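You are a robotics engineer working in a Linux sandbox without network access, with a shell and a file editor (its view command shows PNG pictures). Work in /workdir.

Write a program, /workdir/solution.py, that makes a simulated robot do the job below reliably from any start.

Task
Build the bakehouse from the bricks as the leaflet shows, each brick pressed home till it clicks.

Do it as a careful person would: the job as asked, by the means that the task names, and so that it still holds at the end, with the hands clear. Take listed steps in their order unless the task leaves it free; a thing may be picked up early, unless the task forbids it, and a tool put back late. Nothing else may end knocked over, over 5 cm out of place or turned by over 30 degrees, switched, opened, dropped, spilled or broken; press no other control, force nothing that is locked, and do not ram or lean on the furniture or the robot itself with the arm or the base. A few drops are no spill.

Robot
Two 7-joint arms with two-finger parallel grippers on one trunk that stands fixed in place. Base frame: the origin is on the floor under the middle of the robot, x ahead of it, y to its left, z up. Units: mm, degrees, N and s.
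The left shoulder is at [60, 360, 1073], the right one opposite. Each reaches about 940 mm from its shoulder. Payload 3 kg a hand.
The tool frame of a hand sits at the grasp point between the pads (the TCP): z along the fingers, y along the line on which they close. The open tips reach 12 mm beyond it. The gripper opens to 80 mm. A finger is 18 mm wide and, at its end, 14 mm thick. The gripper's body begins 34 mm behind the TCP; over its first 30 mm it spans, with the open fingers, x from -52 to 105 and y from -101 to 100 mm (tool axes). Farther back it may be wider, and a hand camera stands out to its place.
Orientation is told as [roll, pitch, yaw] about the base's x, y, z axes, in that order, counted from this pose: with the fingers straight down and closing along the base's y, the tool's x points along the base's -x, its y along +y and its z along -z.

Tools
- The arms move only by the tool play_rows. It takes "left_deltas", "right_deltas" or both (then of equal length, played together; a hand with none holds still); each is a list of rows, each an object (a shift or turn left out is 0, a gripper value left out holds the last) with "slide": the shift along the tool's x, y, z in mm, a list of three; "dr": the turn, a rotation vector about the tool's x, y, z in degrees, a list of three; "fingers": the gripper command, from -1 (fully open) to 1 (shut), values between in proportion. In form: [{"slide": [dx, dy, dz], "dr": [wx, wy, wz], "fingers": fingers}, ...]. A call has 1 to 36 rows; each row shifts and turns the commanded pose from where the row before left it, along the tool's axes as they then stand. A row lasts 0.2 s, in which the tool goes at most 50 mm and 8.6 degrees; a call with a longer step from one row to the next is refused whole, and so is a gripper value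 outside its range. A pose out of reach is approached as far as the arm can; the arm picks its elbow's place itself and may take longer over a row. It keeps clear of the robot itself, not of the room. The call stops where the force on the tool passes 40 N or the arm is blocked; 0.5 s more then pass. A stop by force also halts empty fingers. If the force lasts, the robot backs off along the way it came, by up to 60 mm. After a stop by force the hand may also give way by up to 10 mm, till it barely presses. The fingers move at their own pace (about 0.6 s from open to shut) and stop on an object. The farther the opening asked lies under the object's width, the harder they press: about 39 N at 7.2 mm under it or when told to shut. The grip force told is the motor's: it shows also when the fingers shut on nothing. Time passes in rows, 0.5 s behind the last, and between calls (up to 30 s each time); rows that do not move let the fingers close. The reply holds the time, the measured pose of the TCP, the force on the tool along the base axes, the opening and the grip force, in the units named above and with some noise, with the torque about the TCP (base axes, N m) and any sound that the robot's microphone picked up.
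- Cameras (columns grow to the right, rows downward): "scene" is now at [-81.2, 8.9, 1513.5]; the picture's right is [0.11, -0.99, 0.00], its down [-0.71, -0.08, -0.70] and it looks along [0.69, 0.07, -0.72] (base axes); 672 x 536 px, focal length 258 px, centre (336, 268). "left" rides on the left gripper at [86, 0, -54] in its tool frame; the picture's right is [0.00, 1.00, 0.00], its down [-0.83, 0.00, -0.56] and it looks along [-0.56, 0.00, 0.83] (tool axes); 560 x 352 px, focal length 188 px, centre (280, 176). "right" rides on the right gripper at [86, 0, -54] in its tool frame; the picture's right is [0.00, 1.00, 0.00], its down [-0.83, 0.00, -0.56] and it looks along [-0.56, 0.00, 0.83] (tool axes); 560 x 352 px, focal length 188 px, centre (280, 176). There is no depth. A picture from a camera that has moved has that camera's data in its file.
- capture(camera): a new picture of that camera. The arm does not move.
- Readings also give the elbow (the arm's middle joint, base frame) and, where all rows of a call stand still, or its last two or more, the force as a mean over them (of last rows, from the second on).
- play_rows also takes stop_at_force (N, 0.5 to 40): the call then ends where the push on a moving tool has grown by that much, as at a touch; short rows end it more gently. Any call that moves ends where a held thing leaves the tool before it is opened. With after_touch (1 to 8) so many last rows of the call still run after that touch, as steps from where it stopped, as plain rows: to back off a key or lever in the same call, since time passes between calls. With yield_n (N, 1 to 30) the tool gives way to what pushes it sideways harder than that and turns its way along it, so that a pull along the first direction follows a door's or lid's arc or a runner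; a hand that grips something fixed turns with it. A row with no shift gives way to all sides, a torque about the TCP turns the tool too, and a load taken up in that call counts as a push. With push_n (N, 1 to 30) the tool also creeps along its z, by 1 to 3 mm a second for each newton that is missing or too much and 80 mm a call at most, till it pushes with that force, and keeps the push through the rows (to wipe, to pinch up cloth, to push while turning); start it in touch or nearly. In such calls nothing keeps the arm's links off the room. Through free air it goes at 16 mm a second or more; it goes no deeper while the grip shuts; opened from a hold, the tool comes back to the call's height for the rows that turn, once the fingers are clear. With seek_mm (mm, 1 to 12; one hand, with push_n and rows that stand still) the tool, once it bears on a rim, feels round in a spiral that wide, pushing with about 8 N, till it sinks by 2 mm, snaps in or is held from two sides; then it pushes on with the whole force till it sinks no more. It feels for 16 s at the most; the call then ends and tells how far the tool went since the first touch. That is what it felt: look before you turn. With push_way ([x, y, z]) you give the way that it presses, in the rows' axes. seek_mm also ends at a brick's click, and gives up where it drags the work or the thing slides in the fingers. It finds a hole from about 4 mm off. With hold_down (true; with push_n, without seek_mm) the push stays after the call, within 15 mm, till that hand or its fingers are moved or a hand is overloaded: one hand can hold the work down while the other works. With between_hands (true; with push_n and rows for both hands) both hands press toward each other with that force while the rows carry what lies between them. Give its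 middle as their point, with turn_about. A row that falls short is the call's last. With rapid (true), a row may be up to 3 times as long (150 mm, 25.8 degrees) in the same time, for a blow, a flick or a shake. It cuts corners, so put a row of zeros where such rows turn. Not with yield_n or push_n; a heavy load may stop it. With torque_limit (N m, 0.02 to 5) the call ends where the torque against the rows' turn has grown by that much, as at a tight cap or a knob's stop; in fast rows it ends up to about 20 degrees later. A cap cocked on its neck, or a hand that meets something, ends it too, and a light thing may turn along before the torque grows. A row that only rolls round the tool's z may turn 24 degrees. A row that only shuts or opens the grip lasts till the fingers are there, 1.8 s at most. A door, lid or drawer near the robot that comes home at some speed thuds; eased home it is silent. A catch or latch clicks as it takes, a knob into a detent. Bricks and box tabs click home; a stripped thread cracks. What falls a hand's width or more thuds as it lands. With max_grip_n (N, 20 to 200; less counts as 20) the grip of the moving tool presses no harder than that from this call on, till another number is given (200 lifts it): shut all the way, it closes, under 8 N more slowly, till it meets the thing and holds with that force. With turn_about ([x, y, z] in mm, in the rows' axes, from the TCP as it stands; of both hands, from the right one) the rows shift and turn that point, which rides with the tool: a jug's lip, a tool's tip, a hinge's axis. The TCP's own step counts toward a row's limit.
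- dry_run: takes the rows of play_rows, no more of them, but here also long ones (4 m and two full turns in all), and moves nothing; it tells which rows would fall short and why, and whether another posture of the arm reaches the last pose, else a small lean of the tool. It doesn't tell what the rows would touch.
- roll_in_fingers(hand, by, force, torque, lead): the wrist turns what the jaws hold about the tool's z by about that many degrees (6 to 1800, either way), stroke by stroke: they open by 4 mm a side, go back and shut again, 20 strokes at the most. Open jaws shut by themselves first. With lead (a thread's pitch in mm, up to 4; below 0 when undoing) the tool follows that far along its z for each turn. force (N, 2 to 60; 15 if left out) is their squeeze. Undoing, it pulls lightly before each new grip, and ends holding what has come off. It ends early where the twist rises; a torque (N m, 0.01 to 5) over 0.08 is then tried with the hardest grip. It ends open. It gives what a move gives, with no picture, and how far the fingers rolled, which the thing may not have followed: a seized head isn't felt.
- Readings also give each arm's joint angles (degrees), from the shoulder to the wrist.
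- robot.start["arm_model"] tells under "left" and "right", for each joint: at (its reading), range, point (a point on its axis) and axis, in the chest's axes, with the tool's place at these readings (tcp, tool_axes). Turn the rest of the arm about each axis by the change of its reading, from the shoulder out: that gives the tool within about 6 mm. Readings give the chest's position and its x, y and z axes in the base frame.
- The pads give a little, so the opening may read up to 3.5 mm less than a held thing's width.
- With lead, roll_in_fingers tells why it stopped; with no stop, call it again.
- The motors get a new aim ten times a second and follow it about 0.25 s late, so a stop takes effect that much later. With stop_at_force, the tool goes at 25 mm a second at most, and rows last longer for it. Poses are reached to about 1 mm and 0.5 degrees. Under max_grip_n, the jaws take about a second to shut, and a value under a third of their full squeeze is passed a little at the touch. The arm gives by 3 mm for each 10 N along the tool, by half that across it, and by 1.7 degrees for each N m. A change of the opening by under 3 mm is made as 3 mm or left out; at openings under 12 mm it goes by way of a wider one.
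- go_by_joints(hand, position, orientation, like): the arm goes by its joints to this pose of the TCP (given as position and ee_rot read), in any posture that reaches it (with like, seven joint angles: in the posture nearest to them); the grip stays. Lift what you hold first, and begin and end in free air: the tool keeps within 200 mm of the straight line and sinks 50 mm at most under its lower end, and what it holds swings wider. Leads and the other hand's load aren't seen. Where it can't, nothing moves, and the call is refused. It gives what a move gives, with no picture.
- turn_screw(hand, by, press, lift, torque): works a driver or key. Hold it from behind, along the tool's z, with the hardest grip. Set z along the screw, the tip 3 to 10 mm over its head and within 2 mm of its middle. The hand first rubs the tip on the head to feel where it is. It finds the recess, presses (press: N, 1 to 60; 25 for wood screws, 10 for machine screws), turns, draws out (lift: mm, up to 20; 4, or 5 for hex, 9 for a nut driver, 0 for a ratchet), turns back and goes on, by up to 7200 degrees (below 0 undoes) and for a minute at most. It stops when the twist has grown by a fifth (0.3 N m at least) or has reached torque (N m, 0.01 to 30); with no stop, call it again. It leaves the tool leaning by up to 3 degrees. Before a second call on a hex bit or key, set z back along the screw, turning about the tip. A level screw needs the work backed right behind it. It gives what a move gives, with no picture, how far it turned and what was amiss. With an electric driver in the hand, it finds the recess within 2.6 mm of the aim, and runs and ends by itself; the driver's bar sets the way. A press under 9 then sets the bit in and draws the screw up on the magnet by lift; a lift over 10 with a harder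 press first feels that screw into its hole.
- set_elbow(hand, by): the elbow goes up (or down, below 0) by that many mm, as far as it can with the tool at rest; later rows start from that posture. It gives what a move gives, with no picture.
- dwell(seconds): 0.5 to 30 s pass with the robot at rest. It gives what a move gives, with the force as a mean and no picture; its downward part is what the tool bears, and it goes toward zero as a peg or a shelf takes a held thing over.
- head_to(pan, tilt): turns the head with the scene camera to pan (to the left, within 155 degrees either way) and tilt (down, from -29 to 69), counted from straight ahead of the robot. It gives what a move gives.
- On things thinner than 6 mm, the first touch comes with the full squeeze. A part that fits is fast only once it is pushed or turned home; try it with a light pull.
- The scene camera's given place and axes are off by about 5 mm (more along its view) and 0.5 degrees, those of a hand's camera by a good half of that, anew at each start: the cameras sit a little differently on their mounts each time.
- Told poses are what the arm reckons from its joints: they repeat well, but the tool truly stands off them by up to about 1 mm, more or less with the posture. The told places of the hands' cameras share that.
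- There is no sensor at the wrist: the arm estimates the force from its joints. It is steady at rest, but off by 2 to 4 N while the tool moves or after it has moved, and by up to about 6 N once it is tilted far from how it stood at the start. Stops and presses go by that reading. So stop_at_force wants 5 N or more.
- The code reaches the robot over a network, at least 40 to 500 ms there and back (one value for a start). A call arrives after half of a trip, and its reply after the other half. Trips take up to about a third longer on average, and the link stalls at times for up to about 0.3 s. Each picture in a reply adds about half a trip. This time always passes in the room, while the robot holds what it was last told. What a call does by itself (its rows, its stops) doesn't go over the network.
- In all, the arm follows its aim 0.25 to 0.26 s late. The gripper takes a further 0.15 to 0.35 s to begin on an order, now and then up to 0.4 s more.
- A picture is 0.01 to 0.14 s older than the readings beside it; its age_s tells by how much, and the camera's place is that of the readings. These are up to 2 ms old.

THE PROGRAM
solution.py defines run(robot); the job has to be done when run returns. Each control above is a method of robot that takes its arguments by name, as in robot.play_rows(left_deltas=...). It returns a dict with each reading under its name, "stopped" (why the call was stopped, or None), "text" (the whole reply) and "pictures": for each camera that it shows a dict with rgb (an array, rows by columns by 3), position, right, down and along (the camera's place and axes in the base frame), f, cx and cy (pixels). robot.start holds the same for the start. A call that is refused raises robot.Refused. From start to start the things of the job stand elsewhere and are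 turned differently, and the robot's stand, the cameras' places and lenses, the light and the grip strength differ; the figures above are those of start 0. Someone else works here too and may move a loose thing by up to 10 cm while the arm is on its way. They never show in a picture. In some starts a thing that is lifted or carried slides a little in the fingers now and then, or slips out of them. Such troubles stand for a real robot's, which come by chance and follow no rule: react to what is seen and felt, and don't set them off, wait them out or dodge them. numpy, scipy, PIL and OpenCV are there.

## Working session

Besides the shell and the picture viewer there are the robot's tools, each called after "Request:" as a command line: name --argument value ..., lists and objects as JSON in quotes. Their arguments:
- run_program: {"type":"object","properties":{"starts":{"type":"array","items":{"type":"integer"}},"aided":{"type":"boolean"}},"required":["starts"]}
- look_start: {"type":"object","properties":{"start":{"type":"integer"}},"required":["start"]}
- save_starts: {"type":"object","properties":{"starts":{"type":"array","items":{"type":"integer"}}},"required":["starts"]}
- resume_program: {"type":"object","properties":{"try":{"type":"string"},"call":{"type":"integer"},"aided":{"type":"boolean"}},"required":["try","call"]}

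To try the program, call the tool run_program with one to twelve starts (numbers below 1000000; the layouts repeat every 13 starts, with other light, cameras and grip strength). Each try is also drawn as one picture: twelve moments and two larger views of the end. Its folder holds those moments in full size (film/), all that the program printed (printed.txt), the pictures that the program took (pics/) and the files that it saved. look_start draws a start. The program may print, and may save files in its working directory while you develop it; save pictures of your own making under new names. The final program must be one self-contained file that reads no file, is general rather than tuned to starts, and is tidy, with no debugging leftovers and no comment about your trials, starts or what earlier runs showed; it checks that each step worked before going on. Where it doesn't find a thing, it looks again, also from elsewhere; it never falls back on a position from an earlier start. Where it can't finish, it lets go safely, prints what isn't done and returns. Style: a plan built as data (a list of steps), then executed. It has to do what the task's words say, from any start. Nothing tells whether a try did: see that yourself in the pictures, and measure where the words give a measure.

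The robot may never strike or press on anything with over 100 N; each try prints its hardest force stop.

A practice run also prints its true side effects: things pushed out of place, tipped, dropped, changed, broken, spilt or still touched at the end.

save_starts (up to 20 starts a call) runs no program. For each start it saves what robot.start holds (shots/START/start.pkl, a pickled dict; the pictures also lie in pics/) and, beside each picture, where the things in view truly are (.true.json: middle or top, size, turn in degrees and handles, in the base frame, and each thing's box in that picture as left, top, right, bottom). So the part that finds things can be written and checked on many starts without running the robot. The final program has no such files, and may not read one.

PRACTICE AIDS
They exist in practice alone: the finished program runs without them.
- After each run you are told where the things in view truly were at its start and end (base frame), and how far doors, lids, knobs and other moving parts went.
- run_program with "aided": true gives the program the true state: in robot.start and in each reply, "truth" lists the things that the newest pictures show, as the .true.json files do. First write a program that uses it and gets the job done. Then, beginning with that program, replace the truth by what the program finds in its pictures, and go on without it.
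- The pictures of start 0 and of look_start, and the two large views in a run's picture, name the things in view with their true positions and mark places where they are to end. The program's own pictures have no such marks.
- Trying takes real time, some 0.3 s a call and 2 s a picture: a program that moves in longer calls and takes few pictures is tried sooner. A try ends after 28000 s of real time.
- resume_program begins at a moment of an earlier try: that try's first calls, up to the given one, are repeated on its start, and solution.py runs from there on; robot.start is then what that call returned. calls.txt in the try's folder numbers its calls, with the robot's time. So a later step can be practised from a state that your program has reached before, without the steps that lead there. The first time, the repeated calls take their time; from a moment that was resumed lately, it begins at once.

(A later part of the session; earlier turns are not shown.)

```bash
cd /workdir; cat src/f_builder.py
```

```text
# ------------------------------------------------------------------------------------------
# Doing it

Load = namedtuple("Load", "item kind gripped at")  # the part's pose in the tool frame, at the grip and now
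Stray = namedtuple("Stray", "kind others")  # a part that is off the map, and the items that are surely not that part
IN_HAND, ROUND_IN_HAND, AS_GRIPPED = (3, 0.5, 2, 0.2, 4, 0.4), (3, 0.5, 2, 0, 0, 0), (3, 0.5, 0, 0, 0, 0)
SLID = 2.2  # a held part that seems this much lower than it was gripped has slid in the fingers
FIT_BIAS = 0.35  # rounded edges make a held part seem this much farther from the camera than it is
ON_SITE = (10, 10, 2, 0.5, 0.5, 5)
HOVER, READY = 32.0, 6.5  # heights of a part over its seat: clear of its neighbours, and just over the studs
LIGHT_PARTS = (BASE, ORANGE, WHITE, ARCH, GREY, RED)  # glare spoils their looks least
DISCORD = 1.5  # views of a part that disagree more than this are no good for calibrating
TRIES = 8
ON_TOP = 3.5  # a brick that stays this high over its seat stands on the studs, where pressing harder only tips it off
NUDGES = (0, 0, 1.3, -1.3)  # for each try at the studs, a shift along the pads, in which direction sight is least sure


class Builder:
    """Looks, grips, carries and presses."""

    def __init__(self, robot):
        self.robot = robot
        self.arms = [Arm(robot, side) for side in ("left", "right")]
        self.table = TableMap(0.0)
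        self.planner = Planner(self.arms, self.table)
        self.surveys = 0
        self.stray = None
        self.roughly_calibrated = []

    # Moving about

    def nearest_arm(self, place):
        return min(self.arms, key=lambda arm: norm(arm.shoulder - place))

    def travel(self, arm, goal, width=None):
        """Goes up, across and down to a goal, or to as low above it as is safe. The other arm makes room."""
        for other in self.arms:
            if other is not arm:
                self.park(other)
        self.cruise(arm, goal, width)

    def park(self, arm):
        if arm.twisted or norm(six(inv(arm.home) @ arm.aim)) > 10:
            self.cruise(arm, arm.home)

    def cruise(self, arm, goal, width=None):
        if arm.twisted:
            arm.straighten()
        obstacles = self.planner.obstacles()
        pieces = np.r_[hand_pieces(arm.width), hand_pieces(arm.width if width is None else width)]
        if arm.load:
            pieces = np.r_[pieces, [carry(arm.load.at, arm.load.kind.box)]]

        def safe_height(tool, z):
            z = max(z, self.table.height + 30 + tool[2, 3] - carry(tool, pieces)[..., 2].min())
            while z < self.table.height + 240 and obstacles.gap(at_height(tool, z), pieces) < 8:
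                z += 4
            return z

        top = max(arm.aim[2, 3], goal[2, 3])
        for tool in arm.route(arm.aim, goal, 12):
            top = safe_height(tool, top)
        arm.move(at_height(arm.aim, top), at_height(goal, top), at_height(goal, safe_height(goal, goal[2, 3])),
                 width=width)

    # Looking

    def house_cover(self, view, margin):
        base = self.planner.base
        things = [(BASE, base.pose)] + self.planner.house(base.pose, self.planner.built) if base else []
        return view.parts_cover(things, margin)

    def load_cover(self, view, arm):
        return view.cover([carry(view.tool @ arm.load.at, arm.load.kind.box)] if arm.load else [], 4)

    def base_has_moved(self, view, hidden):
        inner = view.cover([carry(self.planner.base.pose, corners((-68, 68), (-36, 36), (PLATE,)))]) & ~hidden
        return (inner & (view.family == TABLE)).sum() > 0.08 * inner.sum() + 40

    def note(self, view, arm):
        """Enters a picture in the map; returns the items in it with their sightings."""
        covered = self.load_cover(view, arm)
        if self.planner.base and self.base_has_moved(view, view.blind | covered):
            self.find_base(arm)
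        seen = self.table.note(view, covered | self.house_cover(view, 5))
        self.planner.identify()
        return seen

    def look_down(self, arm, place, height=175):
        self.travel(arm, arm.overhead(place, self.table.height + height), None if arm.load else SHUT)
        return arm.look()

    def survey(self, arm):
        """Looks over the arm's half of the table, from other places each time."""
        x, spread = ((730, 0), (680, 50), (790, -50))[self.surveys // 2 % 3]
        self.surveys += 1
        views = []
        for y in (450, 270, 90):
            views.append(self.look_down(arm, (x, arm.sign * (y + spread))))
            self.note(views[-1], arm)
        return views

    def get_bearings(self):
        """Finds the table and what is on it, and where each camera really sits."""
        views = [(View(self.robot.start["pictures"][arm.side], arm.mount, OPEN), arm) for arm in self.arms]
        for arm in self.arms:
            arm.straighten()
        self.planner.base, self.table.items = None, []
        self.table.height = self.find_table(views)
        for view, arm in views:
            self.note(view, arm)
        heights = [self.calibrate(arm, views) for arm in self.arms]
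        self.table.height, self.table.items = np.mean(heights), []
        for view, arm in views:
            view.use_mount(arm.mount)
            self.note(view, arm)
        self.planner.base = self.find(BASE)
        self.table.items.remove(self.planner.base)
        self.set_base(self.planner.base.pose)
        self.find_base(self.nearest_arm(self.planner.base.pose[:3, 3]))

    def find_table(self, views):
        heights = [height for view, _ in views if (height := gauge_table(view))]
        for (x, y), arm in product(((700, 160), (720, 330), (660, 250)), self.arms):
            if not heights:
                arm.move(arm.overhead((x, arm.sign * y), arm.aim[2, 3]), width=SHUT)
                views.append((arm.look(), arm))
                arm.move(arm.home)
                heights = [height for view, _ in views[-1:] if (height := gauge_table(view))]
        if not heights:
            raise Trouble("the base plate is nowhere to be seen")
        return np.mean(heights)

    def free_stations(self, arm, item):
        obstacles = self.planner.obstacles()
        return [tool for tool in arm.stations(item.pose[:3, 3])
                if arm.reaches(tool, spare=5) and obstacles.gap(tool, hand_pieces(SHUT)) > 15]

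    def sight_all_round(self, arm, item):
        """Views of an item from all round, each with the item's fit in it, and roughly where it stands."""
        sights, guess = [], item.pose
        for tool in self.free_stations(arm, item):
            self.travel(arm, tool, SHUT)
            view = arm.look()
            fit = measure(view, [(item.kind, np.eye(4))], guess, view.blind, (10, 10, 10, 0.5, 0.5, 10), 25, 15)
            if fit and fit.misfit < 0.7:
                sights.append((view, fit))
                guess = level(fit.pose, guess[2, 3])
        return sights, guess

    def calibrate(self, arm, views):
        """Surveys the arm's half of the table, adding to some views, and looks at one part from all round
        to find how the camera sits on the hand. Returns the table's height."""
        def merit(item):
            return len(self.free_stations(arm, item)) + {BASE: 1, ORANGE: 0.6, WHITE: 0.5, RED: -1}.get(item.kind, 0)

        tried = []
        for _ in range(5):
            views += [(view, arm) for view in self.survey(arm)]
            item = max((item for item in self.table.items if item.kind in LIGHT_PARTS and item not in tried),
                       key=merit, default=None)
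            if item is None:
                continue
            tried.append(item)
            sights, guess = self.sight_all_round(arm, item)
            if len(sights) >= 5:
                _, at, discord = solve_mount(sights, guess, 30)
                if discord < DISCORD and abs((height := self.touch(arm, item.kind, at)) - at[2, 3]) < 5:
                    arm.mount = solve_mount(sights, at_height(at, height), 0.1)[0]
                    if item.kind is not BASE:
                        self.roughly_calibrated.append(arm)
                    return height
        raise Trouble(f"the {arm.side} camera couldn't be calibrated")

    def recalibrate(self, arm):
        """Glare makes a small part seem nearer than it is, so a camera that was calibrated on one
        is calibrated anew on the bare base plate once that is in reach."""
        sights, guess = self.sight_all_round(arm, self.planner.base)
        if len(sights) >= 4:
            mount, at, discord = solve_mount(sights, guess, 0.1)
            if discord < DISCORD:
                arm.mount = mount
                self.set_base(at)

    def touch(self, arm, kind, at):
        """The table's height, from a light touch on a part's studs."""
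        top = kind.height + STUD_HEIGHT + TIP
        hand = arm.drawn_in(hand_pose(at[:3, 3] + (0, 0, top), heading(arm.aim)))
        self.travel(arm, shifted(hand, (0, 0, 20)), SHUT)
        arm.feel(shifted(hand, (0, 0, -9)))
        height = arm.tool[2, 3] - top
        arm.rise(40)
        return height

    def find(self, kind):
        """An item of a kind; where there is none, or it is in doubt, the table is searched again."""
        for least in (0.6, 0.45, 0.3, 0.1):
            self.planner.identify()
            for item in self.planner.items_of(kind):
                if item.belief(kind) > least:
                    return item
            for arm in self.arms:
                self.survey(arm)
        self.lose_track(kind, *self.planner.items_of(kind))
        raise Trouble(f"no {kind.name} is to be found")

    def lose_track(self, kind, *suspects):
        self.stray = Stray(kind, [item for item in self.planner.loose if item.wanted and item not in suspects])

    def house_group(self):
        return [(BASE, np.eye(4))] + [(step.kind, step.at) for step in self.planner.built]

    def set_base(self, at):
        base = self.planner.base
        base.pose = level(at, self.table.height)
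        self.table.mark(base.footprint)

    def find_base(self, arm):
        """Finds the base plate anew, with the house on it, wherever it may have been moved."""
        for height in (200, 240, 170):
            view = self.look_down(arm, self.planner.base.pose[:2, 3], height)
            hidden = view.blind | self.load_cover(view, arm)
            for patch in sorted(patches_of((view.family == GREENISH) & ~hidden), key=np.sum)[-1:]:
                middle = view.on_plane(pixels_of(patch), self.table.height + PLATE).mean(0)
                last = self.planner.base.pose
                guess = flat(*middle[:2], self.table.height, yaw_of(last))
                guess = match_outline(view, BASE, patch, hidden | (view.family > GREENISH), guess, 50, 90)
                stances = sorted(BASE.stances(guess), key=lambda at: abs(wrap(yaw_of(at) - yaw_of(last))))
                fits = [measure(view, self.house_group(), at, hidden, ON_SITE)
                        for at in (stances if self.planner.built else stances[:1])]
                if any(fits):
                    return self.set_base(min(filter(None, fits), key=lambda fit: fit.misfit).pose)
        raise Trouble("the base plate can't be made out")

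    def inspect(self, arm, item, hand, width):
        """Takes a close look at what the hand is about to touch. What doesn't stand out from its
        neighbours there is looked at from above; an item that shows in neither picture is forgotten."""
        self.travel(arm, backed_off(hand), width)
        view = arm.look()
        close = self.note(view, arm).get(item)
        if item is self.planner.base:
            house = self.measure_house(view, arm)
            self.find_base(arm) if house is None else self.set_base(house)
        elif close or item in self.note(self.look_down(arm, item.pose[:2, 3]), arm):
            guess, hidden = level(item.pose, self.table.height), view.blind | self.house_cover(view, 3)
            expected = view.parts_cover([(item.kind, guess)], 5) & (view.family != TABLE) & ~hidden
            fit = examine(view, item.kind, close.patch if close else expected, guess, hidden)
            if close or norm((fit.pose - guess)[:2, 3]) < 5:
                item.pose = level(fit.pose, self.table.height)
        else:
            self.table.forget(item)

    def fit_load(self, view, kind, guess, leeway, prior, house=None):
        """Fits the held part in front of the pads and the house; returns its change from a prior, and the misfit."""
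        behind = [] if house is None else [(other, house @ at) for other, at in self.house_group()]
        behind += [(PAD, view.tool @ pose((0, side * (kind.half[1] + 4.7), 0))) for side in (-1, 1)]
        fit = fit_looks(view, [(kind, np.eye(4))], view.tool @ guess, leeway, (2.2, 1.5, 1.0, 0.8, 0.7),
                        np.zeros_like(view.hand), behind, view.tool @ prior)
        return six(inv(view.tool @ prior) @ fit.pose), fit.misfit

    def measure_load(self, arm, view, house=None, lift=0.0):
        """Measures the held part in the fingers. Its height and tilt are those of the grip, unless it has slid.
        A round brick shows little of its distance, so the lift by which its seat seems too high is allowed for."""
        _, kind, gripped, at = arm.load
        change, misfit = self.fit_load(view, kind, at, ROUND_IN_HAND if kind is ROUND else IN_HAND, gripped, house)
        if kind is ROUND:
            change[2] -= lift
            seeming = gripped @ pose((0, 0, lift + 0.4 * change[2]))
            if change[2] > -SLID:
                change = self.fit_load(view, kind, seeming, AS_GRIPPED, seeming, house)[0]
        if change[2] > -SLID:
            change *= (1, 1, 0, 0, 0, 1)
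        at = shifted(gripped @ pose(change[:3], change[3:]), (0 if kind is ROUND else FIT_BIAS, 0, 0))
        arm.load = arm.load._replace(at=at)
        if misfit > 0.95:
            raise Trouble(f"the {kind.name} doesn't sit right in the fingers")

    def measure_house(self, view, arm):
        """The house's pose, fitted both from its outline and from where it last stood; None if it isn't there."""
        hidden, last = view.blind | self.load_cover(view, arm), self.planner.base.pose
        fits = [measure(view, self.house_group(), last, hidden, ON_SITE, radius) for radius in (15, 0)]
        return min(filter(None, fits), key=lambda fit: fit.misfit).pose if any(fits) else None

    def measure_seat(self, arm, goal):
        """Measures the house and the held part in one picture; returns the hand's pose with the part home."""
        view = arm.look()
        self.check_grip(arm)
        house = self.measure_house(view, arm)
        if house is None:
            raise Trouble("the house isn't where it was")
        self.set_base(house)
        seat, height = shifted(house @ goal, (arm.tool - view.tool)[:3, 3]), self.table.height + goal[2, 3]
        self.measure_load(arm, view, house, seat[2, 3] - height)
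< truncated lines 294-314 >
...hand, (0, 0, 3)), shifted(hand, (0, 0, 35)))
        self.check_grip(arm)
        self.measure_load(arm, arm.look())

    def put_down(self, arm, goal, leeway=np.inf):
        """Lets the held part go on a free spot, unless it comes to rest higher than that by more than a leeway."""
        item, hand = arm.load.item, goal @ inv(arm.load.at)
        self.travel(arm, shifted(hand, (0, 0, 30)))
        self.note(arm.look(), arm)
        pieces = np.r_[hand_pieces(arm.width + 10), [carry(arm.load.at, item.kind.box)]]
        if (self.planner.obstacles().gap(hand, pieces) < 1
                or arm.feel(shifted(hand, (0, 0, -1.5))) and arm.tool[2, 3] > hand[2, 3] + leeway):
            raise Trouble(f"the spot for the {item.kind.name} isn't free")
        item.pose = goal
        self.table.items.append(item)
        self.let_go(arm)

    def let_go(self, arm):
        """Eases the grip before it opens, as a part springs from a hard one."""
        arm.load = None
        arm.set_fingers(SHUT, squeeze=20)
        arm.set_fingers(arm.width + 2 * FINGER_ROOM + 0.5, squeeze=20)
        arm.rise(45)

    def drag(self, move):
        arm = move.arm
        self.travel(arm, shifted(move.hand, (0, 0, 20)), move.width)
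        arm.feel(shifted(move.hand, (0, 0, -2)))
        arm.wipe([arm.aim] * 3)
        if not -7 < arm.tool[2, 3] - move.hand[2, 3] < 4:
            raise Trouble(f"the fingers didn't come to rest on the {move.item.kind.name}")
        start = arm.tool
        arm.wipe(arm.way(arm.aim, shifted(arm.aim, move.shift), max(5, norm(move.shift) / 35)))
        move.item.pose = shifted(move.item.pose, (arm.tool - start)[:3, 3] * (1, 1, 0))
        arm.rise(45)
        if move.item is self.planner.base:
            self.set_base(move.item.pose)
            self.find_base(arm)

    # Building

    def line_up(self, arm, goal):
        """Brings the held part over its studs by sight, keeping off its neighbours.
        Returns the hand's pose with the part home, and the side on which there is room."""
        beside = [step.at[:3, 3] for step in self.planner.built if step.at[2, 3] + step.kind.height > goal[2, 3] + 1]
        away = (goal[:3, 3] - np.mean(beside, 0)) * (1, 1, 0) if beside else np.zeros(3)
        away = self.planner.base.pose[:3, :3] @ away / (norm(away) + 1e-9)
        self.travel(arm, shifted(self.planner.base.pose @ goal @ inv(arm.load.at), 1.5 * away + (0, 0, HOVER)))
        home = self.measure_seat(arm, goal)
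        for _ in range(3):
            arm.move(at_height(shifted(home, 1.5 * away), arm.aim[2, 3]))
            if arm.feel(shifted(home, 1.5 * away + (0, 0, READY + 1))):
                raise Trouble(f"the {arm.load.kind.name} met something on its way down")
            last, home = home, self.measure_seat(arm, goal)
            if norm(six(inv(last) @ home)) < 3:
                break
        return home, away

    @property
    def clicks(self):
        """How many parts are fast: each clicks once as it goes home, and pops if it comes loose."""
        return sum(arm.heard["click"] - arm.heard["pop"] for arm in self.arms)

    def is_on_studs(self, arm, goal, gap):
        """Whether a held part that hasn't clicked has gone onto its studs all the same, and not down beside them.
        A round brick may have tipped in the fingers, so it has to be seen on its seat."""
        if abs(gap) > LED_IN:
            return False
        view = arm.look()
        house = self.measure_house(view, arm)
        if house is None:
            return True
        seat = inv(view.tool) @ house @ goal
        if arm.load.kind is ROUND:
            return norm(self.fit_load(view, ROUND, seat, ROUND_IN_HAND, seat, house)[0]) < 3
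        return norm((view.tool @ (seat - arm.load.at))[:2, 3]) < 4

    def set_on(self, arm, goal):
        """Presses the held part onto its studs and lets go once they take it; returns how far over its seat it is.
        While it only stands on the studs, it is lifted and lined up anew."""
        kind, clicks = arm.load.kind, arm.heard["click"]
        for nudge in NUDGES:
            home, away = self.line_up(arm, goal)
            aside = 0.1 * away if away.any() else nudge * home[:3, 0]
            swing = (4 * away if away.any() else carry(flat(0, 0, 0, heading(home)), (3, 3, 0))) + (0, 0, 6)
            arm.settle(shifted(home, aside + (0, 0, READY)), swing)
            self.check_grip(arm)
            gap = arm.push_home(home[2, 3], ON_TOP if kind.height == BRICK else np.inf)
            if arm.heard["click"] > clicks or self.is_on_studs(arm, goal, gap):
                self.let_go(arm)
                return gap
            arm.rise(READY + 2 - gap)
            if not HOME < gap < 2 * STUD_HEIGHT:
                break
            if kind is ROUND and gap > LED_IN:  # its height in the fingers is felt better than seen
                felt = arm.load.at @ pose((0, 0, STUD_HEIGHT - gap))
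                arm.load = arm.load._replace(gripped=felt, at=felt)
        raise Trouble(f"the {kind.name} doesn't go onto its studs")

    def press(self, arm, local):
        """Presses on the house with shut fingers; returns how much too high they stayed."""
        self.inspect(arm, self.planner.base, self.planner.base.pose @ local, SHUT)
        hand = self.planner.base.pose @ local
        self.travel(arm, shifted(hand, (0, 0, 20)), SHUT)
        gap = arm.tool[2, 3] - hand[2, 3] if arm.feel(shifted(hand, (0, 0, 5.5))) else arm.push_home(hand[2, 3])
        arm.rise(40)
        return gap

    def make_fast(self, step, gap, clicks):
        """Presses on a part that has been let go, unless it has clicked and is home. Counts it as built in
        once it is home; returns how far over its seat it is."""
        for _ in range(2):
            pressing = self.planner.pressing(step, step.kind.crown)
            if pressing and (self.clicks <= clicks or abs(gap) > HOME):
                gap = self.press(*pressing)
        if abs(gap) < HOME:
            self.planner.built.append(step)
        return gap

    def build_in(self, move):
        """Carries a part to its place and makes sure that it is home; one that only rests there is gripped anew."""
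        arm, item, hand, start, goal, step = move
        grip, clicks = inv(start) @ hand, self.clicks
        for _ in range(3):
            self.pick_up(arm, item, start, start @ grip)
            gap = self.make_fast(step, self.set_on(arm, goal), clicks)
            if abs(gap) < HOME:
                return
            if not 0 < gap < 2 * STUD_HEIGHT:
                break
            start = shifted(self.planner.base.pose @ goal, (0, 0, gap))
        raise Trouble(f"the {step.kind.name} didn't stay on its studs")

    def firm_up(self):
        """While a click is missing, presses on the parts that lie open, the newest first, from end to end."""
        for step in 2 * self.planner.built[::-1]:
            for point in [*step.kind.ends, step.kind.crown]:
                if self.clicks < len(self.planner.built) and (pressing := self.planner.pressing(step, point)):
                    self.press(*pressing)

    def perform(self, move):
        """Makes a move. If it fails half way, its part counts as a stray."""
        if move.item.wanted and move.item is not self.planner.base:
            self.lose_track(move.item.kind, move.item)
        if isinstance(move, Drag):
            self.drag(move)
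        elif move.step:
            self.build_in(move)
        else:
            self.pick_up(move.arm, move.item, move.start, move.hand)
            self.put_down(move.arm, move.goal, leeway=5)
        self.stray = None

    def advance(self, step):
        """Makes one move toward a step, once a close look has borne the move out."""
        looks = []
        for _ in range(6):
            move = self.planner.next_move(self.find(step.kind))
            if move is None:
                self.table.items = [item for item in self.planner.loose if item.wanted and item.kind is not step.kind]
                for arm in self.arms:
                    self.survey(arm)
                raise Trouble(f"there is no way to get at the {step.kind.name}")
            if self.roughly_calibrated and isinstance(move, Carry) and move.step:
                return self.recalibrate(self.roughly_calibrated.pop())
            if any(move.arm is look.arm and move.item is look.item and norm(six(inv(look.hand) @ move.hand)) < 25
                   for look in looks):
                self.planner.tried.append(move.hand)
                return self.perform(move)
            width = move.width if isinstance(move, Drag) else opening(move.item.kind)
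            self.inspect(move.arm, move.item, move.hand, width)
            looks.append(move)
        self.planner.tried += [look.hand for look in looks]
        raise Trouble(f"the looks at the {step.kind.name} don't agree")

    def build(self, step):
        if self.stray:
            self.retrieve()
        for _ in range(30):
            if any(done is step for done in self.planner.built):
                self.planner.tried.clear()
                return self.firm_up()
            self.advance(step)
        raise Trouble(f"the {step.kind.name} gets no nearer to its place")

    # Getting out of trouble

    def search(self, views):
        """Takes whatever may be the stray off the map, and sets up a search for it in some views."""
        kind, others = self.stray
        self.table.items = [item for item in self.planner.loose
                            if item in others or item.wanted and item.kind is not kind and item.belief(item.kind) > 0.5]
        parts = [(item.kind, item.pose) for item in self.planner.loose]
        return Search(views, kind, parts + self.planner.house(self.planner.base.pose, self.planner.built))

    def look_round(self, arm, place):
        """Close looks at a place from all round."""
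        views = []
        for tool in arm.stations(place - (0, 0, 12)):
            self.travel(arm, arm.drawn_in(tool), SHUT)
            views.append(arm.look())
        return views

    def stand_up(self, item, at):
        """Takes a fallen part to a free spot and turns it toward upright; returns where it then is."""
        rescue = self.planner.rescue(item.kind, at)
        if not rescue:
            raise Trouble(f"the {item.kind.name} lies where no grip gets at it")
        _, arm, hand, width, held = rescue
        self.planner.tried.append(hand)
        self.travel(arm, shifted(hand, (0, 0, 40)), width)
        arm.feel(hand)
        arm.set_fingers(SHUT)
        held = shifted(held, (inv(arm.tool) @ hand)[:3, 3])
        arm.load = Load(item, item.kind, held, held)
        arm.rise(40)
        goal = self.planner.shelf_for(arm, item)
        self.put_down(arm, goal)
        return carry(goal, item.kind.middle)

    def is_seated(self, kind, at):
        """Whether a stray sits in its own place on the house, and is or can be pressed home there."""
        step = self.planner.remaining[0]
        seats = [self.planner.base.pose @ seat for seat in kind.stances(step.at) if kind is step.kind]
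        return (any(norm(six(inv(seat) @ at)) < 12 for seat in seats)
                and abs(self.make_fast(step, np.inf, len(self.planner.built))) < HOME)

    def set_right(self, place):
        """Sees to it that what lies at a place stands upright on the table, and maps it as what it looks like.
        Tells whether it was surely the stray, which a part that had stood upright all along needn't be."""
        kind, others = self.stray
        for turns in range(5):
            arm = min(self.arms, key=lambda arm: abs(norm((place - arm.shoulder)[:2]) - 620))
            views = self.look_round(arm, place)
            at = self.search(views).locate(place)
            if at is None or self.is_seated(kind, at):
                return at is not None
            item = Item(Sighting(kind, level(at, self.table.height), 0.7, 100, None, False))
            if at[2, 2] > 0.99 and at[2, 3] < self.table.height + 4:
                self.table.items.append(item)
                others.append(item)
                for view in views:
                    self.note(view, arm)
                return turns > 0
            print(f"Standing the fallen {kind.name} up.")
            place = self.stand_up(item, at)
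        raise Trouble(f"the {kind.name} doesn't stay upright")

    def retrieve(self):
        """Searches the table and the house for the stray, however it lies."""
        self.find_base(self.nearest_arm(self.planner.base.pose[:3, 3]))
        views = [view for arm in self.arms for view in self.survey(arm)]
        for place in self.search(views).trace(self.planner.haunts()):
            if self.set_right(place):
                break
        self.stray = None

    def free_hand(self, arm):
        """Lifts a hand clear, looks at what is under it, and puts away what it still holds.
        A part that hangs askew in the fingers is kept low and put down at once."""
        if not arm.load and arm.width > 5:
            arm.set_fingers(SHUT if arm.reply[arm.side + "_finger_force"] > 15 else arm.width, squeeze=20)
            arm.set_fingers(min(arm.width + 8, OPEN))
        if not arm.load or arm.spans(arm.load.kind):
            arm.rise(40)
            if self.planner.base:
                self.note(self.look_down(arm, arm.aim[:2, 3]), arm)
        if arm.load:
            self.put_down(arm, self.planner.shelf_for(arm, arm.load.item))

    def recover(self):
        for arm, _ in product(self.arms, range(3)):
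            try:
                if arm.load or arm.aim[2, 3] < self.table.height + 165:
                    self.free_hand(arm)
            except Trouble as trouble:
                print(f"While recovering: {trouble}.")

    def withdraw(self, arm):
        """Leaves a hand empty and clear. What it still holds is lowered until it rests on something."""
        if arm.load:
            arm.feel(at_height(arm.aim, self.table.height + TIP))
            self.let_go(arm)
        self.park(arm)

    def persist(self, action, *arguments):
        """Does something, starting over after each trouble; tells whether it got done."""
        for _ in range(TRIES):
            try:
                action(*arguments)
                return True
            except Trouble as trouble:
                print(f"Trying again, since {trouble}.")
                self.recover()
        return False


def run(robot):
    builder = Builder(robot)
    if builder.persist(builder.get_bearings):
        for step in PLAN:
            if not builder.persist(builder.build, step):
                break
    for arm in builder.arms:
        builder.persist(builder.withdraw, arm)
    for step in builder.planner.remaining:
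        print(f"Not done: step {step.number}, the {step.kind.name}.")
    if builder.clicks < len(builder.planner.built):
        print(f"Not sure: {len(builder.planner.built) - builder.clicks} of the parts weren't heard to click.")
```

```bash
cd /workdir; ls runs | tail -15; ls runs/046_start304; cat runs/046_start304/printed.txt; sed -n 470,530p runs/046_start304/calls.txt
```

```text
045_start233
045_start239
045_start240
046_start300
046_start301
046_start302
046_start303
046_start304
046_start305
046_start306
046_start307
046_start308
046_start309
046_start310
046_start311
calls.txt
film
film.png
pics
printed.txt
solution.py
Trying again, since the red slope has left the fingers.
Not sure: 1 of the parts weren't heard to click.
470 949.5 s play_rows
471 951.9 s play_rows
472 953.6 s play_rows
473 954.9 s play_rows
474 955.9 s play_rows
475 956.8 s play_rows
476 963.1 s play_rows
477 963.2 s capture
478 965.5 s play_rows
479 967.9 s play_rows
480 969.0 s play_rows
481 970.4 s play_rows
482 970.4 s capture
483 974.7 s play_rows
484 974.7 s capture
485 978.7 s play_rows
486 980.9 s play_rows
487 980.9 s capture
488 985.9 s play_rows
489 987.2 s play_rows
490 988.6 s play_rows
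491 990.9 s play_rows
492 992.7 s play_rows
493 994.0 s play_rows
494 995.1 s play_rows
495 996.1 s play_rows
496 997.6 s play_rows
497 997.7 s capture
498 1002.4 s play_rows
499 1004.2 s play_rows
500 1006.6 s play_rows
501 1008.4 s play_rows
502 1010.7 s play_rows
503 1011.7 s play_rows
504 1013.3 s play_rows
505 1013.3 s capture
506 1017.4 s play_rows
507 1019.1 s play_rows
508 1021.3 s play_rows
509 1023.0 s play_rows
510 1024.4 s play_rows
511 1027.0 s play_rows
512 1027.9 s play_rows
513 1029.5 s play_rows
514 1029.6 s capture
515 1034.4 s play_rows
516 1036.2 s play_rows
517 1038.3 s play_rows
518 1040.1 s play_rows
519 1041.5 s play_rows
520 1044.0 s play_rows
521 1045.0 s play_rows
522 1049.3 s play_rows
523 1049.3 s capture
524 1059.1 s play_rows
525 1060.8 s play_rows
526 1063.0 s play_rows
527 1064.8 s play_rows
528 1066.1 s play_rows
529 1068.7 s play_rows
530 1069.6 s play_rows
```

```bash
cd /workdir; cat src/c_arm.py; cat probes/dbg.py
```

```text
# ------------------------------------------------------------------------------------------
# The arms

DOWN = pose(turn=(0, 180, 0))
OPEN, SHUT, TIP = 80.0, 0.0, 12.5
ROW_SHIFT, ROW_TURN, ROWS_PER_CALL = 40.0, 8.0, 36
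PUSHES = (15, 27, 31)
HOME, ENGAGED, LED_IN = 1.5, 2.2, 3.4  # a part less high than this over its seat is home, fast, or over its studs


class Trouble(Exception):
    """A move or a check failed; the step may be tried again."""


def hand_pose(xyz, yaw, tilt=0.0):
    """At yaw 0 the camera is on the robot's side of the fingers; a tilt raises the camera."""
    return flat(*xyz, yaw) @ pose(turn=(0, tilt, 0)) @ DOWN


def heading(tool):
    return np.degrees(np.arctan2(-tool[1, 0] - tool[0, 1], tool[1, 1] - tool[0, 0]))


def yaw_and_lean(tool):
    """Splits a hand's orientation into a turn about the vertical and a lean in the turned axes."""
    return heading(tool), six(flat(0, 0, 0, -heading(tool)) @ tool @ DOWN)[3:]


class Arm:
    """One arm with its gripper and its camera. aim is the pose that it was last told, load what it holds."""

    WRIST_REACH, ROLL_MIDDLE, ROLL_RANGE = 714.0, -45.0, 152.0

    def __init__(self, robot, side):
        self.robot, self.side = robot, side
        self.sign = 1 if side == "left" else -1
        self.shoulder = np.add(robot.start["chest position"], (60, 360 * self.sign, 0))
        self.home = hand_pose(self.shoulder + (580, 120 * self.sign, -100), -33 * self.sign)
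        self.mount, self.load, self.balked = np.eye(4), None, False
        self.reply, self.heard = robot.start, Counter()
        self.aim = self.tool

    def call(self, control, **arguments):
        """Uses a control of the robot, keeps its readings and counts the sounds."""
        try:
            self.reply = {**self.reply, **getattr(self.robot, control)(**arguments)}
        except self.robot.Refused as refusal:
            self.aim = self.tool
            raise Trouble(f"the {self.side} arm refused a move ({refusal})") from None
        for line in self.reply["text"].splitlines():
            if "heard" in line:
                self.heard.update({sound: line.count(sound) for sound in ("click", "pop")})

    @property
    def tool(self):
        turn = Rotation.from_euler("xyz", self.reply[self.side + "_ee_rot"], degrees=True)
        return pose(self.reply[self.side + "_position"], turn.as_rotvec(degrees=True)) @ DOWN

    @property
    def width(self):
        return self.reply[self.side + "_width"]

    def spans(self, kind):
        """Whether the fingers stand as far apart as when they grip a part by its sides."""
        return abs(self.width - (2 * kind.half[1] - 0.8)) < 2

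    @property
    def give(self):
        """How far the hand gives way for each newton from below: in the tool, and about shoulder and elbow."""
        tool, up = self.tool, np.array([0, 0, 1.0])
        give = 0.15 * (up + tool[2, 2] * tool[:3, 2])
        for pivot, stiffness in ((self.shoulder, 2.6e6), (self.reply[self.side + "_elbow"], 2.1e6)):
            lever = tool[:3, 3] - pivot
            give += np.cross(np.cross(lever, up), lever) / stiffness
        return give

    @property
    def twisted(self):
        """Whether the arm has drifted out of its natural posture, in which no joint nears its end."""
        joints = self.reply[self.side + "_joint angles"]
        return (self.balked or joints[1] < 3 or abs(joints[4]) > 110
                or abs(joints[0] + self.sign * self.azimuth(self.aim[:3, 3])) > 70)

    def azimuth(self, points):
        return np.degrees(np.arctan2(points[..., 1] - self.shoulder[1], points[..., 0] - self.shoulder[0]))

    def roll(self, tool, shifts=0):
        """How far the last joint stands from the middle of its range."""
        return wrap(self.sign * (heading(tool) - self.azimuth(tool[:3, 3] + shifts)) - self.ROLL_MIDDLE)

    def spare_reach(self, tool, shifts=0):
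        flange = tool[:3, 3] + shifts - 207 * tool[:3, 2] - self.shoulder
        along = flange @ tool[:3, 2]
        return self.WRIST_REACH - np.hypot(np.sqrt((flange ** 2).sum(-1) - along ** 2) - 88, along)

    def reaches(self, tool, shifts=0, spare=0):
        """Whether the arm can take a pose, or that pose under each of several shifts."""
        return (self.spare_reach(tool, shifts) >= spare) & (abs(self.roll(tool, shifts)) <= self.ROLL_RANGE - spare / 2)

    def drawn_in(self, tool):
        """The pose, shifted toward the shoulder if it lies beyond reach."""
        inward = np.r_[(self.shoulder - tool[:3, 3])[:2], 0]
        while self.spare_reach(tool) < 0:
            tool = shifted(tool, 2 * inward / norm(inward))
        return tool

    def way(self, start, goal, step=ROW_SHIFT):
        """Poses from start to goal, one a row, turning the way that the last joint allows."""
        (yaw, lean), (_, last_lean) = yaw_and_lean(start), yaw_and_lean(goal)
        swing = self.azimuth(goal[:3, 3]) - self.azimuth(start[:3, 3])
        turn = self.sign * (self.roll(goal) - self.roll(start)) + swing
        shift = goal[:3, 3] - start[:3, 3]
        count = int(max(norm(shift) / step, np.hypot(turn, norm(last_lean - lean)) / ROW_TURN)) + 1
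        return [flat(*(start[:3, 3] + s * shift), yaw + s * turn) @ pose(turn=lean + s * (last_lean - lean)) @ DOWN
                for s in np.arange(1, count + 1) / count]

    def route(self, start, goal, step=ROW_SHIFT):
        """The way from start to goal, bent toward the shoulder where it would lead beyond reach."""
        poses = [start]
        for tool in self.way(start, goal, step):
            poses += self.way(poses[-1], self.drawn_in(tool), step + 5)
        return poses[1:]

    def play(self, poses, width=None, pressing=False, **options):
        """Runs through poses, one a row; tells whether the hand ended where it was aimed."""
        rows = []
        for goal in poses[:ROWS_PER_CALL]:
            step = six(inv(self.aim) @ goal).round(3)
            rows.append({"slide": step[:3].tolist(), "dr": step[3:].tolist()})
            self.aim = goal
        if width is not None:
            rows[0]["fingers"] = float(np.clip(1 - width / 40, -1, 1))
        self.call("play_rows", **{self.side + "_deltas": rows}, **options)
        off = six(inv(self.aim) @ self.tool)
        done = not self.reply["stopped"] and (pressing or norm(off[:3]) < 2.5 and norm(off[3:]) < 1.5)
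        if not done:
            self.aim = self.tool
        if self.load and self.width < 5:
            lost, self.load = self.load.kind, None
            raise Trouble(f"the {lost.name} has left the fingers")
        return done

    def move(self, *goals, width=None):
        """Goes through free air by way of the goals; falling a little short is made up for once."""
        poses = self.route(self.aim, goals[0])
        for goal in goals[1:]:
            poses += poses[-1:] + self.route(poses[-1], goal)
        for first in range(0, len(poses), ROWS_PER_CALL):
            batch = poses[first:first + ROWS_PER_CALL]
            if self.play(batch, width):
                continue
            if not self.reply["stopped"] and norm(six(inv(batch[-1]) @ self.aim)) < 40:
                self.play(self.way(self.aim, batch[-1]))
            if self.reply["stopped"] or norm(six(inv(batch[-1]) @ self.tool)) > 6:
                self.balked = not self.reply["stopped"]
                raise Trouble(f"the {self.side} hand didn't get where it was sent")

    def unwind(self, high):
        """Goes up to a pose's height and in toward it. Meanwhile the wrist is kept from bending back to its stop and,
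        once there is room, turned round the forearm until it bends the natural way."""
        for _ in range(24):
            *_, twist, bend, roll = self.reply[self.side + "_joint angles"]
            x, _, z = high[:3, 3] + (80, 0, 0) - self.aim[:3, 3]
            if z < 5 and x > -5 and abs(twist) < 50:
                break
            wrist = flat(0, 0, 0, self.sign * roll)
            turn = wrist[:3, 1] * np.clip(25 * (abs(twist) > 50) - bend, 0, 16)
            if z < 5 and bend > 10:
                turn += self.sign * (wrist @ pose(turn=(0, -bend, 0)))[:3, 2] * np.clip(twist, -20, 20)
            shift = np.array([np.clip(x, -60, 0) * (z < 65), 0, np.clip(z, 0, 60)])
            self.play([shifted(self.aim, s * shift) @ pose(turn=s * turn) for s in (0.25, 0.5, 0.75, 1)])
        if self.tool[2, 3] < high[2, 3] - 40:
            raise Trouble(f"the {self.side} hand didn't get clear of the table")

    def straighten(self):
        """Takes the natural posture, high over the table. An empty hand swings home by its joints for that."""
        high = shifted(self.home, (0, 0, 0 if self.load else 60))
        self.unwind(high)
        if self.load:
            self.call("set_elbow", hand=self.side, by=200)
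        else:
            self.call("go_by_joints", hand=self.side, position=high[:3, 3].tolist(),
                      orientation=[0, 0, heading(high)], like=[-12, 15, 0, 110, 0, 55, -45])
        self.aim, self.balked = self.tool, False
        if not self.load:
            self.move(self.home)

    def feel(self, goal):
        """Goes down to a goal, the last bit slowly; tells whether the hand touched something on the way."""
        self.aim = self.tool
        near = shifted(goal, (0, 0, np.clip(self.aim[2, 3] - goal[2, 3], 0, 6)))
        poses = self.way(self.aim, near, 5) + self.way(near, goal, 2)
        for first in range(0, len(poses), ROWS_PER_CALL):
            if not self.play(poses[first:first + ROWS_PER_CALL], stop_at_force=7):
                break
        if not self.reply["stopped"] and norm(six(inv(goal) @ self.tool)) > 6:
            raise Trouble(f"the {self.side} hand didn't get all the way down")
        return bool(self.reply["stopped"])

    def settle(self, goal, swing):
        """Gets to a nearby goal precisely. The joints stick on small steps, so every try swings out first."""
        aim = goal @ inv(self.tool) @ self.aim
        for _ in range(5):
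            out = shifted(aim, swing) @ flat(0, 0, 0, 2)
            if not self.play([out, out, aim, aim]) and self.reply["stopped"]:
                raise Trouble(f"the {self.side} hand met something")
            miss = six(inv(self.tool) @ goal)
            if norm(miss[:3]) < 0.3 and norm(miss[3:]) < 0.35:
                return
            aim = aim @ pose(0.8 * miss[:3], 0.8 * miss[3:])

    def bear(self, rest, force):
        """Presses straight down with a force, or eases off at 0. rest is the aim at which the hand just touches.
        Tells whether the arm still follows its aim, and hasn't given way by itself."""
        touch, goal = (shifted(rest, -push * self.give) for push in (0, force))
        poses = self.way(self.aim, touch, 2.5) if self.aim[2, 3] > touch[2, 3] else []
        poses += self.way(poses[-1] if poses else self.aim, goal, 2.5)
        if not self.play(poses + [goal] * 2, pressing=True):
            return False
        expected = (self.tool[2, 3] - goal[2, 3]) / self.give[2]
        if expected > 10 and self.reply[self.side + "_wrist_force"][2] < 0.4 * expected:
            self.aim = self.tool
            return False
        return True

    def wipe(self, poses):
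        """Runs through poses while pressing lightly downward."""
        self.play(poses, push_n=7, push_way=(-self.aim[2, :3]).tolist())
        self.aim = self.tool

    def rub(self, rest):
        """Eases off and, unless the part then drops in, circles outward so that the studs find their way in."""
        middle = shifted(rest, -4.5 * self.give)
        spiral = [shifted(middle, radius * np.array([np.cos(angle), np.sin(angle), 0]))
                  for radius, angle in zip(np.linspace(0.7, 2.2, 33), np.linspace(0, 6 * np.pi, 33))]
        self.bear(rest, 4.5)
        return self.tool[2, 3] < rest[2, 3] - 2 or self.play(spiral + [middle] * 2, pressing=True)

    def push_home(self, height, stuck=np.inf):
        """Presses until it clicks with the hand at a height, or as hard as is safe, and eases off again; if the hand
        stays as high as stuck, only lightly. A held part that rests on the studs is rubbed round and pressed anew.
        Returns how far over that height the hand stayed."""
        clicks, seat = self.heard["click"], shifted(self.aim, (0, 0, height - self.tool[2, 3]))

        def gap():
            return self.tool[2, 3] - height

        def rest():
            return shifted(seat, (0, 0, gap()))

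        def press(touch):
            for force in PUSHES:
                if not self.bear(touch, force):
                    return False
                if not (ENGAGED if self.heard["click"] > clicks else -LED_IN) < gap() < stuck:
                    break
                touch = rest()
            return True

        bearing = press(shifted(seat, (0, 0, 1)))
        if bearing and self.load and self.heard["click"] == clicks and ENGAGED < gap() < STUD_HEIGHT + 0.9:
            bearing = self.rub(rest()) and press(rest())
        if bearing:
            self.bear(rest(), 0)
        return gap()

    def rise(self, height):
        self.move(shifted(self.aim, (0, 0, height)))

    def set_fingers(self, width, squeeze=200):
        self.play([self.aim], width, max_grip_n=squeeze)

    def look(self):
        self.call("capture", camera=self.side)
        return View(self.reply["pictures"][self.side], self.mount, self.width)

    def overhead(self, place, height):
        """The pose from which the camera looks straight down on a place, or as nearly as the arm reaches."""
        yaw, distance = self.azimuth(np.asarray(place)), max(norm(place - self.shoulder[:2]) - 40, 610)
        return self.drawn_in(hand_pose(carry(flat(*self.shoulder[:2], height, yaw), (distance, 0, 0)), yaw + 180, 35))

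    def stations(self, place):
        """Poses from which the camera sees what stands on a place from all round."""
        turns = ((-135, 30), (-140, 0), (-90, 30), (-45, 0), (0, 30), (45, 0), (140, 0))
        poses = [hand_pose(place + (0, 0, 12), self.azimuth(place) + self.sign * (roll + self.ROLL_MIDDLE), tilt)
                 @ pose((10, 0, -65 - tilt)) for roll, tilt in turns]
        return [tool for tool in poses if self.spare_reach(tool) < 290]
import pickle, time, traceback, os, io
np.set_printoptions(precision=2, suppress=True, linewidth=200)
LOG = open('log.txt', 'w')
def log(*a):
    print(*a, file=LOG, flush=True)
G = dict(n=0, truth={}, b=None, calls=0)
_call = Arm.call
def _c(self, control, **a):
    G['calls'] += 1
    _call(self, control, **a)
    if control == 'capture': G['truth'] = self.reply.get('truth') or []
    elif control != 'play_rows': log('   call', control, self.side, self.tool[:3, 3], self.reply['stopped'])
    if control != 'play_rows':
        for l in self.reply['text'].splitlines():
            if 'heard' in l: log('   SOUND', l)
Arm.call = _c
_look0 = Arm.look
def _look(self):
    v = _look0(self)
    r, b = self.reply, G['b']
    pickle.dump(dict(pic=r['pictures'][self.side], width=self.width, side=self.side, truth=r.get('truth'), mount=self.mount,
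                     load=self.load and (self.load.kind.name, self.load.at, self.load.gripped), table=b.table.height, built=len(b.planner.built),
                     base=b.planner.base and b.planner.base.pose, tool=self.tool), open(f"v{G['n']:03d}.pkl", 'wb'))
    odd = [(t['name'][:22], t['centre'], t['tilt']) for t in G['truth'] if t.get('tilt', 0) > 1 and ('brick' in t['name'] or 'plate' in t['name'])]
    log(f"  look v{G['n']:03d} c{G['calls']} {self.side} at", self.tool[:3, 3], round(heading(self.tool)), 't', r['t'], 'cpu', round(time.process_time()), 'J', np.round(self.reply[self.side + '_joint angles']).astype(int).tolist(), *(['TILTED', odd] if odd else []))
    G['n'] += 1
    return v
Arm.look = _look
_play = Arm.play
def _p(self, poses, width=None, pressing=False, **o):
    try: ok = _play(self, poses, width, pressing, **o)
    except Trouble:
        log(f"   play c{G['calls']} RAISED at", self.tool[:3, 3], self.reply['stopped']); raise
    r = self.reply
    extra = [l for l in r['text'].splitlines() if 'heard' in l or 'reach' in l or 'left the' in l]
    if o or not ok or extra or pressing:
        log(f"   {'bear' if pressing else 'play'} c{G['calls']}", self.side[0], len(poses), {k: v for k, v in o.items() if k != 'push_way'} or '', 'at', self.tool[:3, 3], 'off', six(inv(poses[-1]) @ self.tool), 'F', r[self.side + '_wrist_force'], 'w', self.width, (r['stopped'] or '')[:70], extra or '')
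    return ok
Arm.play = _p
def wrap_fn(name, show):
    f = globals()[name]
    def g(*a, **k):
        r = f(*a, **k); show(r, *a); return r
    globals()[name] = g
def near_truth(at):
    ts = [t for t in G['truth'] if 'centre' in t]
    if not ts: return ''
    t = min(ts, key=lambda t: norm(np.array(t['centre'][:2]) - at[:2, 3]))
    return f"| {t['name'][:26]} {t['centre']} {t['yaw']}"
wrap_fn('solve_mount', lambda r, *a: log('  mount', six(r[0]), 'target', six(r[1]), 'discord', round(r[2], 2), len(a[0])))
wrap_fn('measure', lambda r, *a: log('  measure', a[1][0][0].name, *((six(r.pose), round(r.misfit, 2)) if r else [None])))
wrap_fn('examine', lambda r, *a: log('  examine x ->', a[1].name, six(r.pose), round(r.misfit, 2), near_truth(r.pose)))
def wrap_m(cls, name, before=None, after=None):
    f = getattr(cls, name)
    def g(*a, **k):
        if before: before(*a)
        r = f(*a, **k)
        if after: after(r, *a)
        return r
    setattr(cls, name, g)
def _shared(b):
    d = {'robot': b.robot, 'UNKNOWN': UNKNOWN}
    d.update({f'K{i}': k for i, k in enumerate(KINDS)}); d.update({f'S{i}': k for i, k in enumerate(PLAN)})
    d.update({c.__name__: c for c in (Builder, Arm, TableMap, Planner, Item, Load)})
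    return d
def _plain(b):
    kn = lambda k: k.name
    item = lambda i: dict(votes={kn(k): v for k, v in i.votes.items()}, poses=i.poses, kind=kn(i.kind), pose=i.pose)
    return dict(height=b.table.height, top=b.table.top, items=[item(i) for i in b.table.items], base=item(b.planner.base), built=len(b.planner.built),
                arms=[dict(aim=a.aim, mount=a.mount, heard=a.heard) for a in b.arms], surveys=b.surveys, n=G['n'], calls=G['calls'])
def _restore(b, d):
    K = {k.name: k for k in KINDS + [UNKNOWN]}
    def item(x):
        i = Item(Sighting(K[x['kind']], x['pose'], 0.9, 300, None, False))
        i.votes, i.poses = Counter({K[k]: v for k, v in x['votes'].items()}), x['poses']
        return i
    b.table.height, b.table.top, b.table.items = d['height'], d['top'], [item(x) for x in d['items']]
    b.planner.base, b.planner.built = item(d['base']), PLAN[:d['built']]
    for a, x in zip(b.arms, d['arms']): a.aim, a.mount, a.heard = x['aim'], x['mount'], x['heard']
    b.surveys = d['surveys']
    G.update(n=d['n'], calls=d['calls'])
def _state(b, *a):
    pickle.dump(_plain(b), open(f"s{G['calls']:04d}.pkl", 'wb'))
    log(f"STATE c{G['calls']} built {len(b.planner.built)} next {b.planner.remaining[0].kind.name}")
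def _map(b):
    log('MAP', round(b.table.height, 2), [(i.kind.name, i.pose[:2, 3].round().tolist(), round(float(i.belief(i.kind)), 2), int(i.wanted)) for i in b.table.items])
wrap_m(Builder, '__init__', after=lambda r, b, *a: G.update(b=b))
wrap_m(Builder, 'advance', before=_state)
wrap_m(Builder, 'perform', before=lambda b, m: log('PERFORM', type(m).__name__, m.arm.side, m.item.kind.name, six(m.item.pose)[[0, 1, 5]], 'tilt', round(norm(yaw_and_lean(m.hand)[1])), m.shift if isinstance(m, Drag) else ('step' if m.step else six(m.goal)[[0, 1, 5]])))
wrap_m(Builder, 'measure_load', after=lambda r, b, arm, *a: log('  load', six(inv(arm.load.gripped) @ arm.load.at), G.get('misfit')))
wrap_fn('fit_looks', lambda r, *a: G.update(misfit=round(float(r.misfit), 2)))
wrap_m(Builder, 'measure_seat', after=lambda r, b, arm, *a: (G.update(home=r), log('  seat: part off', six(inv(r @ arm.load.at) @ arm.tool @ arm.load.at))))
wrap_m(Builder, 'is_on_studs', after=lambda r, *a: log('  on studs', r))
wrap_m(Arm, 'straighten', before=lambda arm: log('  SWING', arm.side, arm.balked, arm.reply[arm.side + '_joint angles']))
wrap_m(Builder, 'get_bearings', after=lambda r, b: _map(b))
wrap_m(Builder, 'recover', after=lambda r, b: _map(b))
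wrap_m(Builder, 'touch', after=lambda r, b, arm, kind, at: log('  TOUCH', arm.side, kind.name, round(r, 2), 'seen', round(at[2, 3], 2)))
wrap_m(Builder, 'press', before=lambda b, arm, local: log(' PRESS', arm.side, local[:3, 3]))
wrap_m(Arm, 'settle', after=lambda r, arm, goal, sw: log('  settled', six(inv(arm.tool) @ goal)))
def _pushed(r, arm, height, *a):
    log('  PUSHED gap', round(r, 2), 'clicked', arm.heard['click'] > G['clicks'], *((arm.load.kind.name, 'tool off home', six(inv(G['home']) @ arm.tool)) if arm.load else ('bare',)))
wrap_m(Arm, 'push_home', before=lambda arm, *a: G.update(clicks=arm.heard['click']), after=_pushed)
wrap_m(Arm, 'rub', before=lambda arm, *a: log('  RUB', *a[1:]))
_print = print
def print(*a, **k):
    _print(*a, **k)
    if 'file' not in k: _print('!!', *a, file=LOG, flush=True)
_run = run
def run(robot):
    try:
        if robot.start['t'] > 0:
            words = open('/workdir/resume.txt').read().split()
            d = pickle.load(open(words[0], 'rb'))
            def _again(b):
                _restore(b, d)
                if words[1:]:
                    b.planner.identify()
                    b.lose_track(globals()[words[1]], *b.planner.items_of(globals()[words[1]]))
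                    for a in b.arms: a.aim = a.tool
            Builder.get_bearings = _again
        _run(robot)
        log('END calls', G['calls'], 'cpu', round(time.process_time()))
    except Exception:
        log(traceback.format_exc()); _print('CRASH', traceback.format_exc().splitlines()[-1])
```

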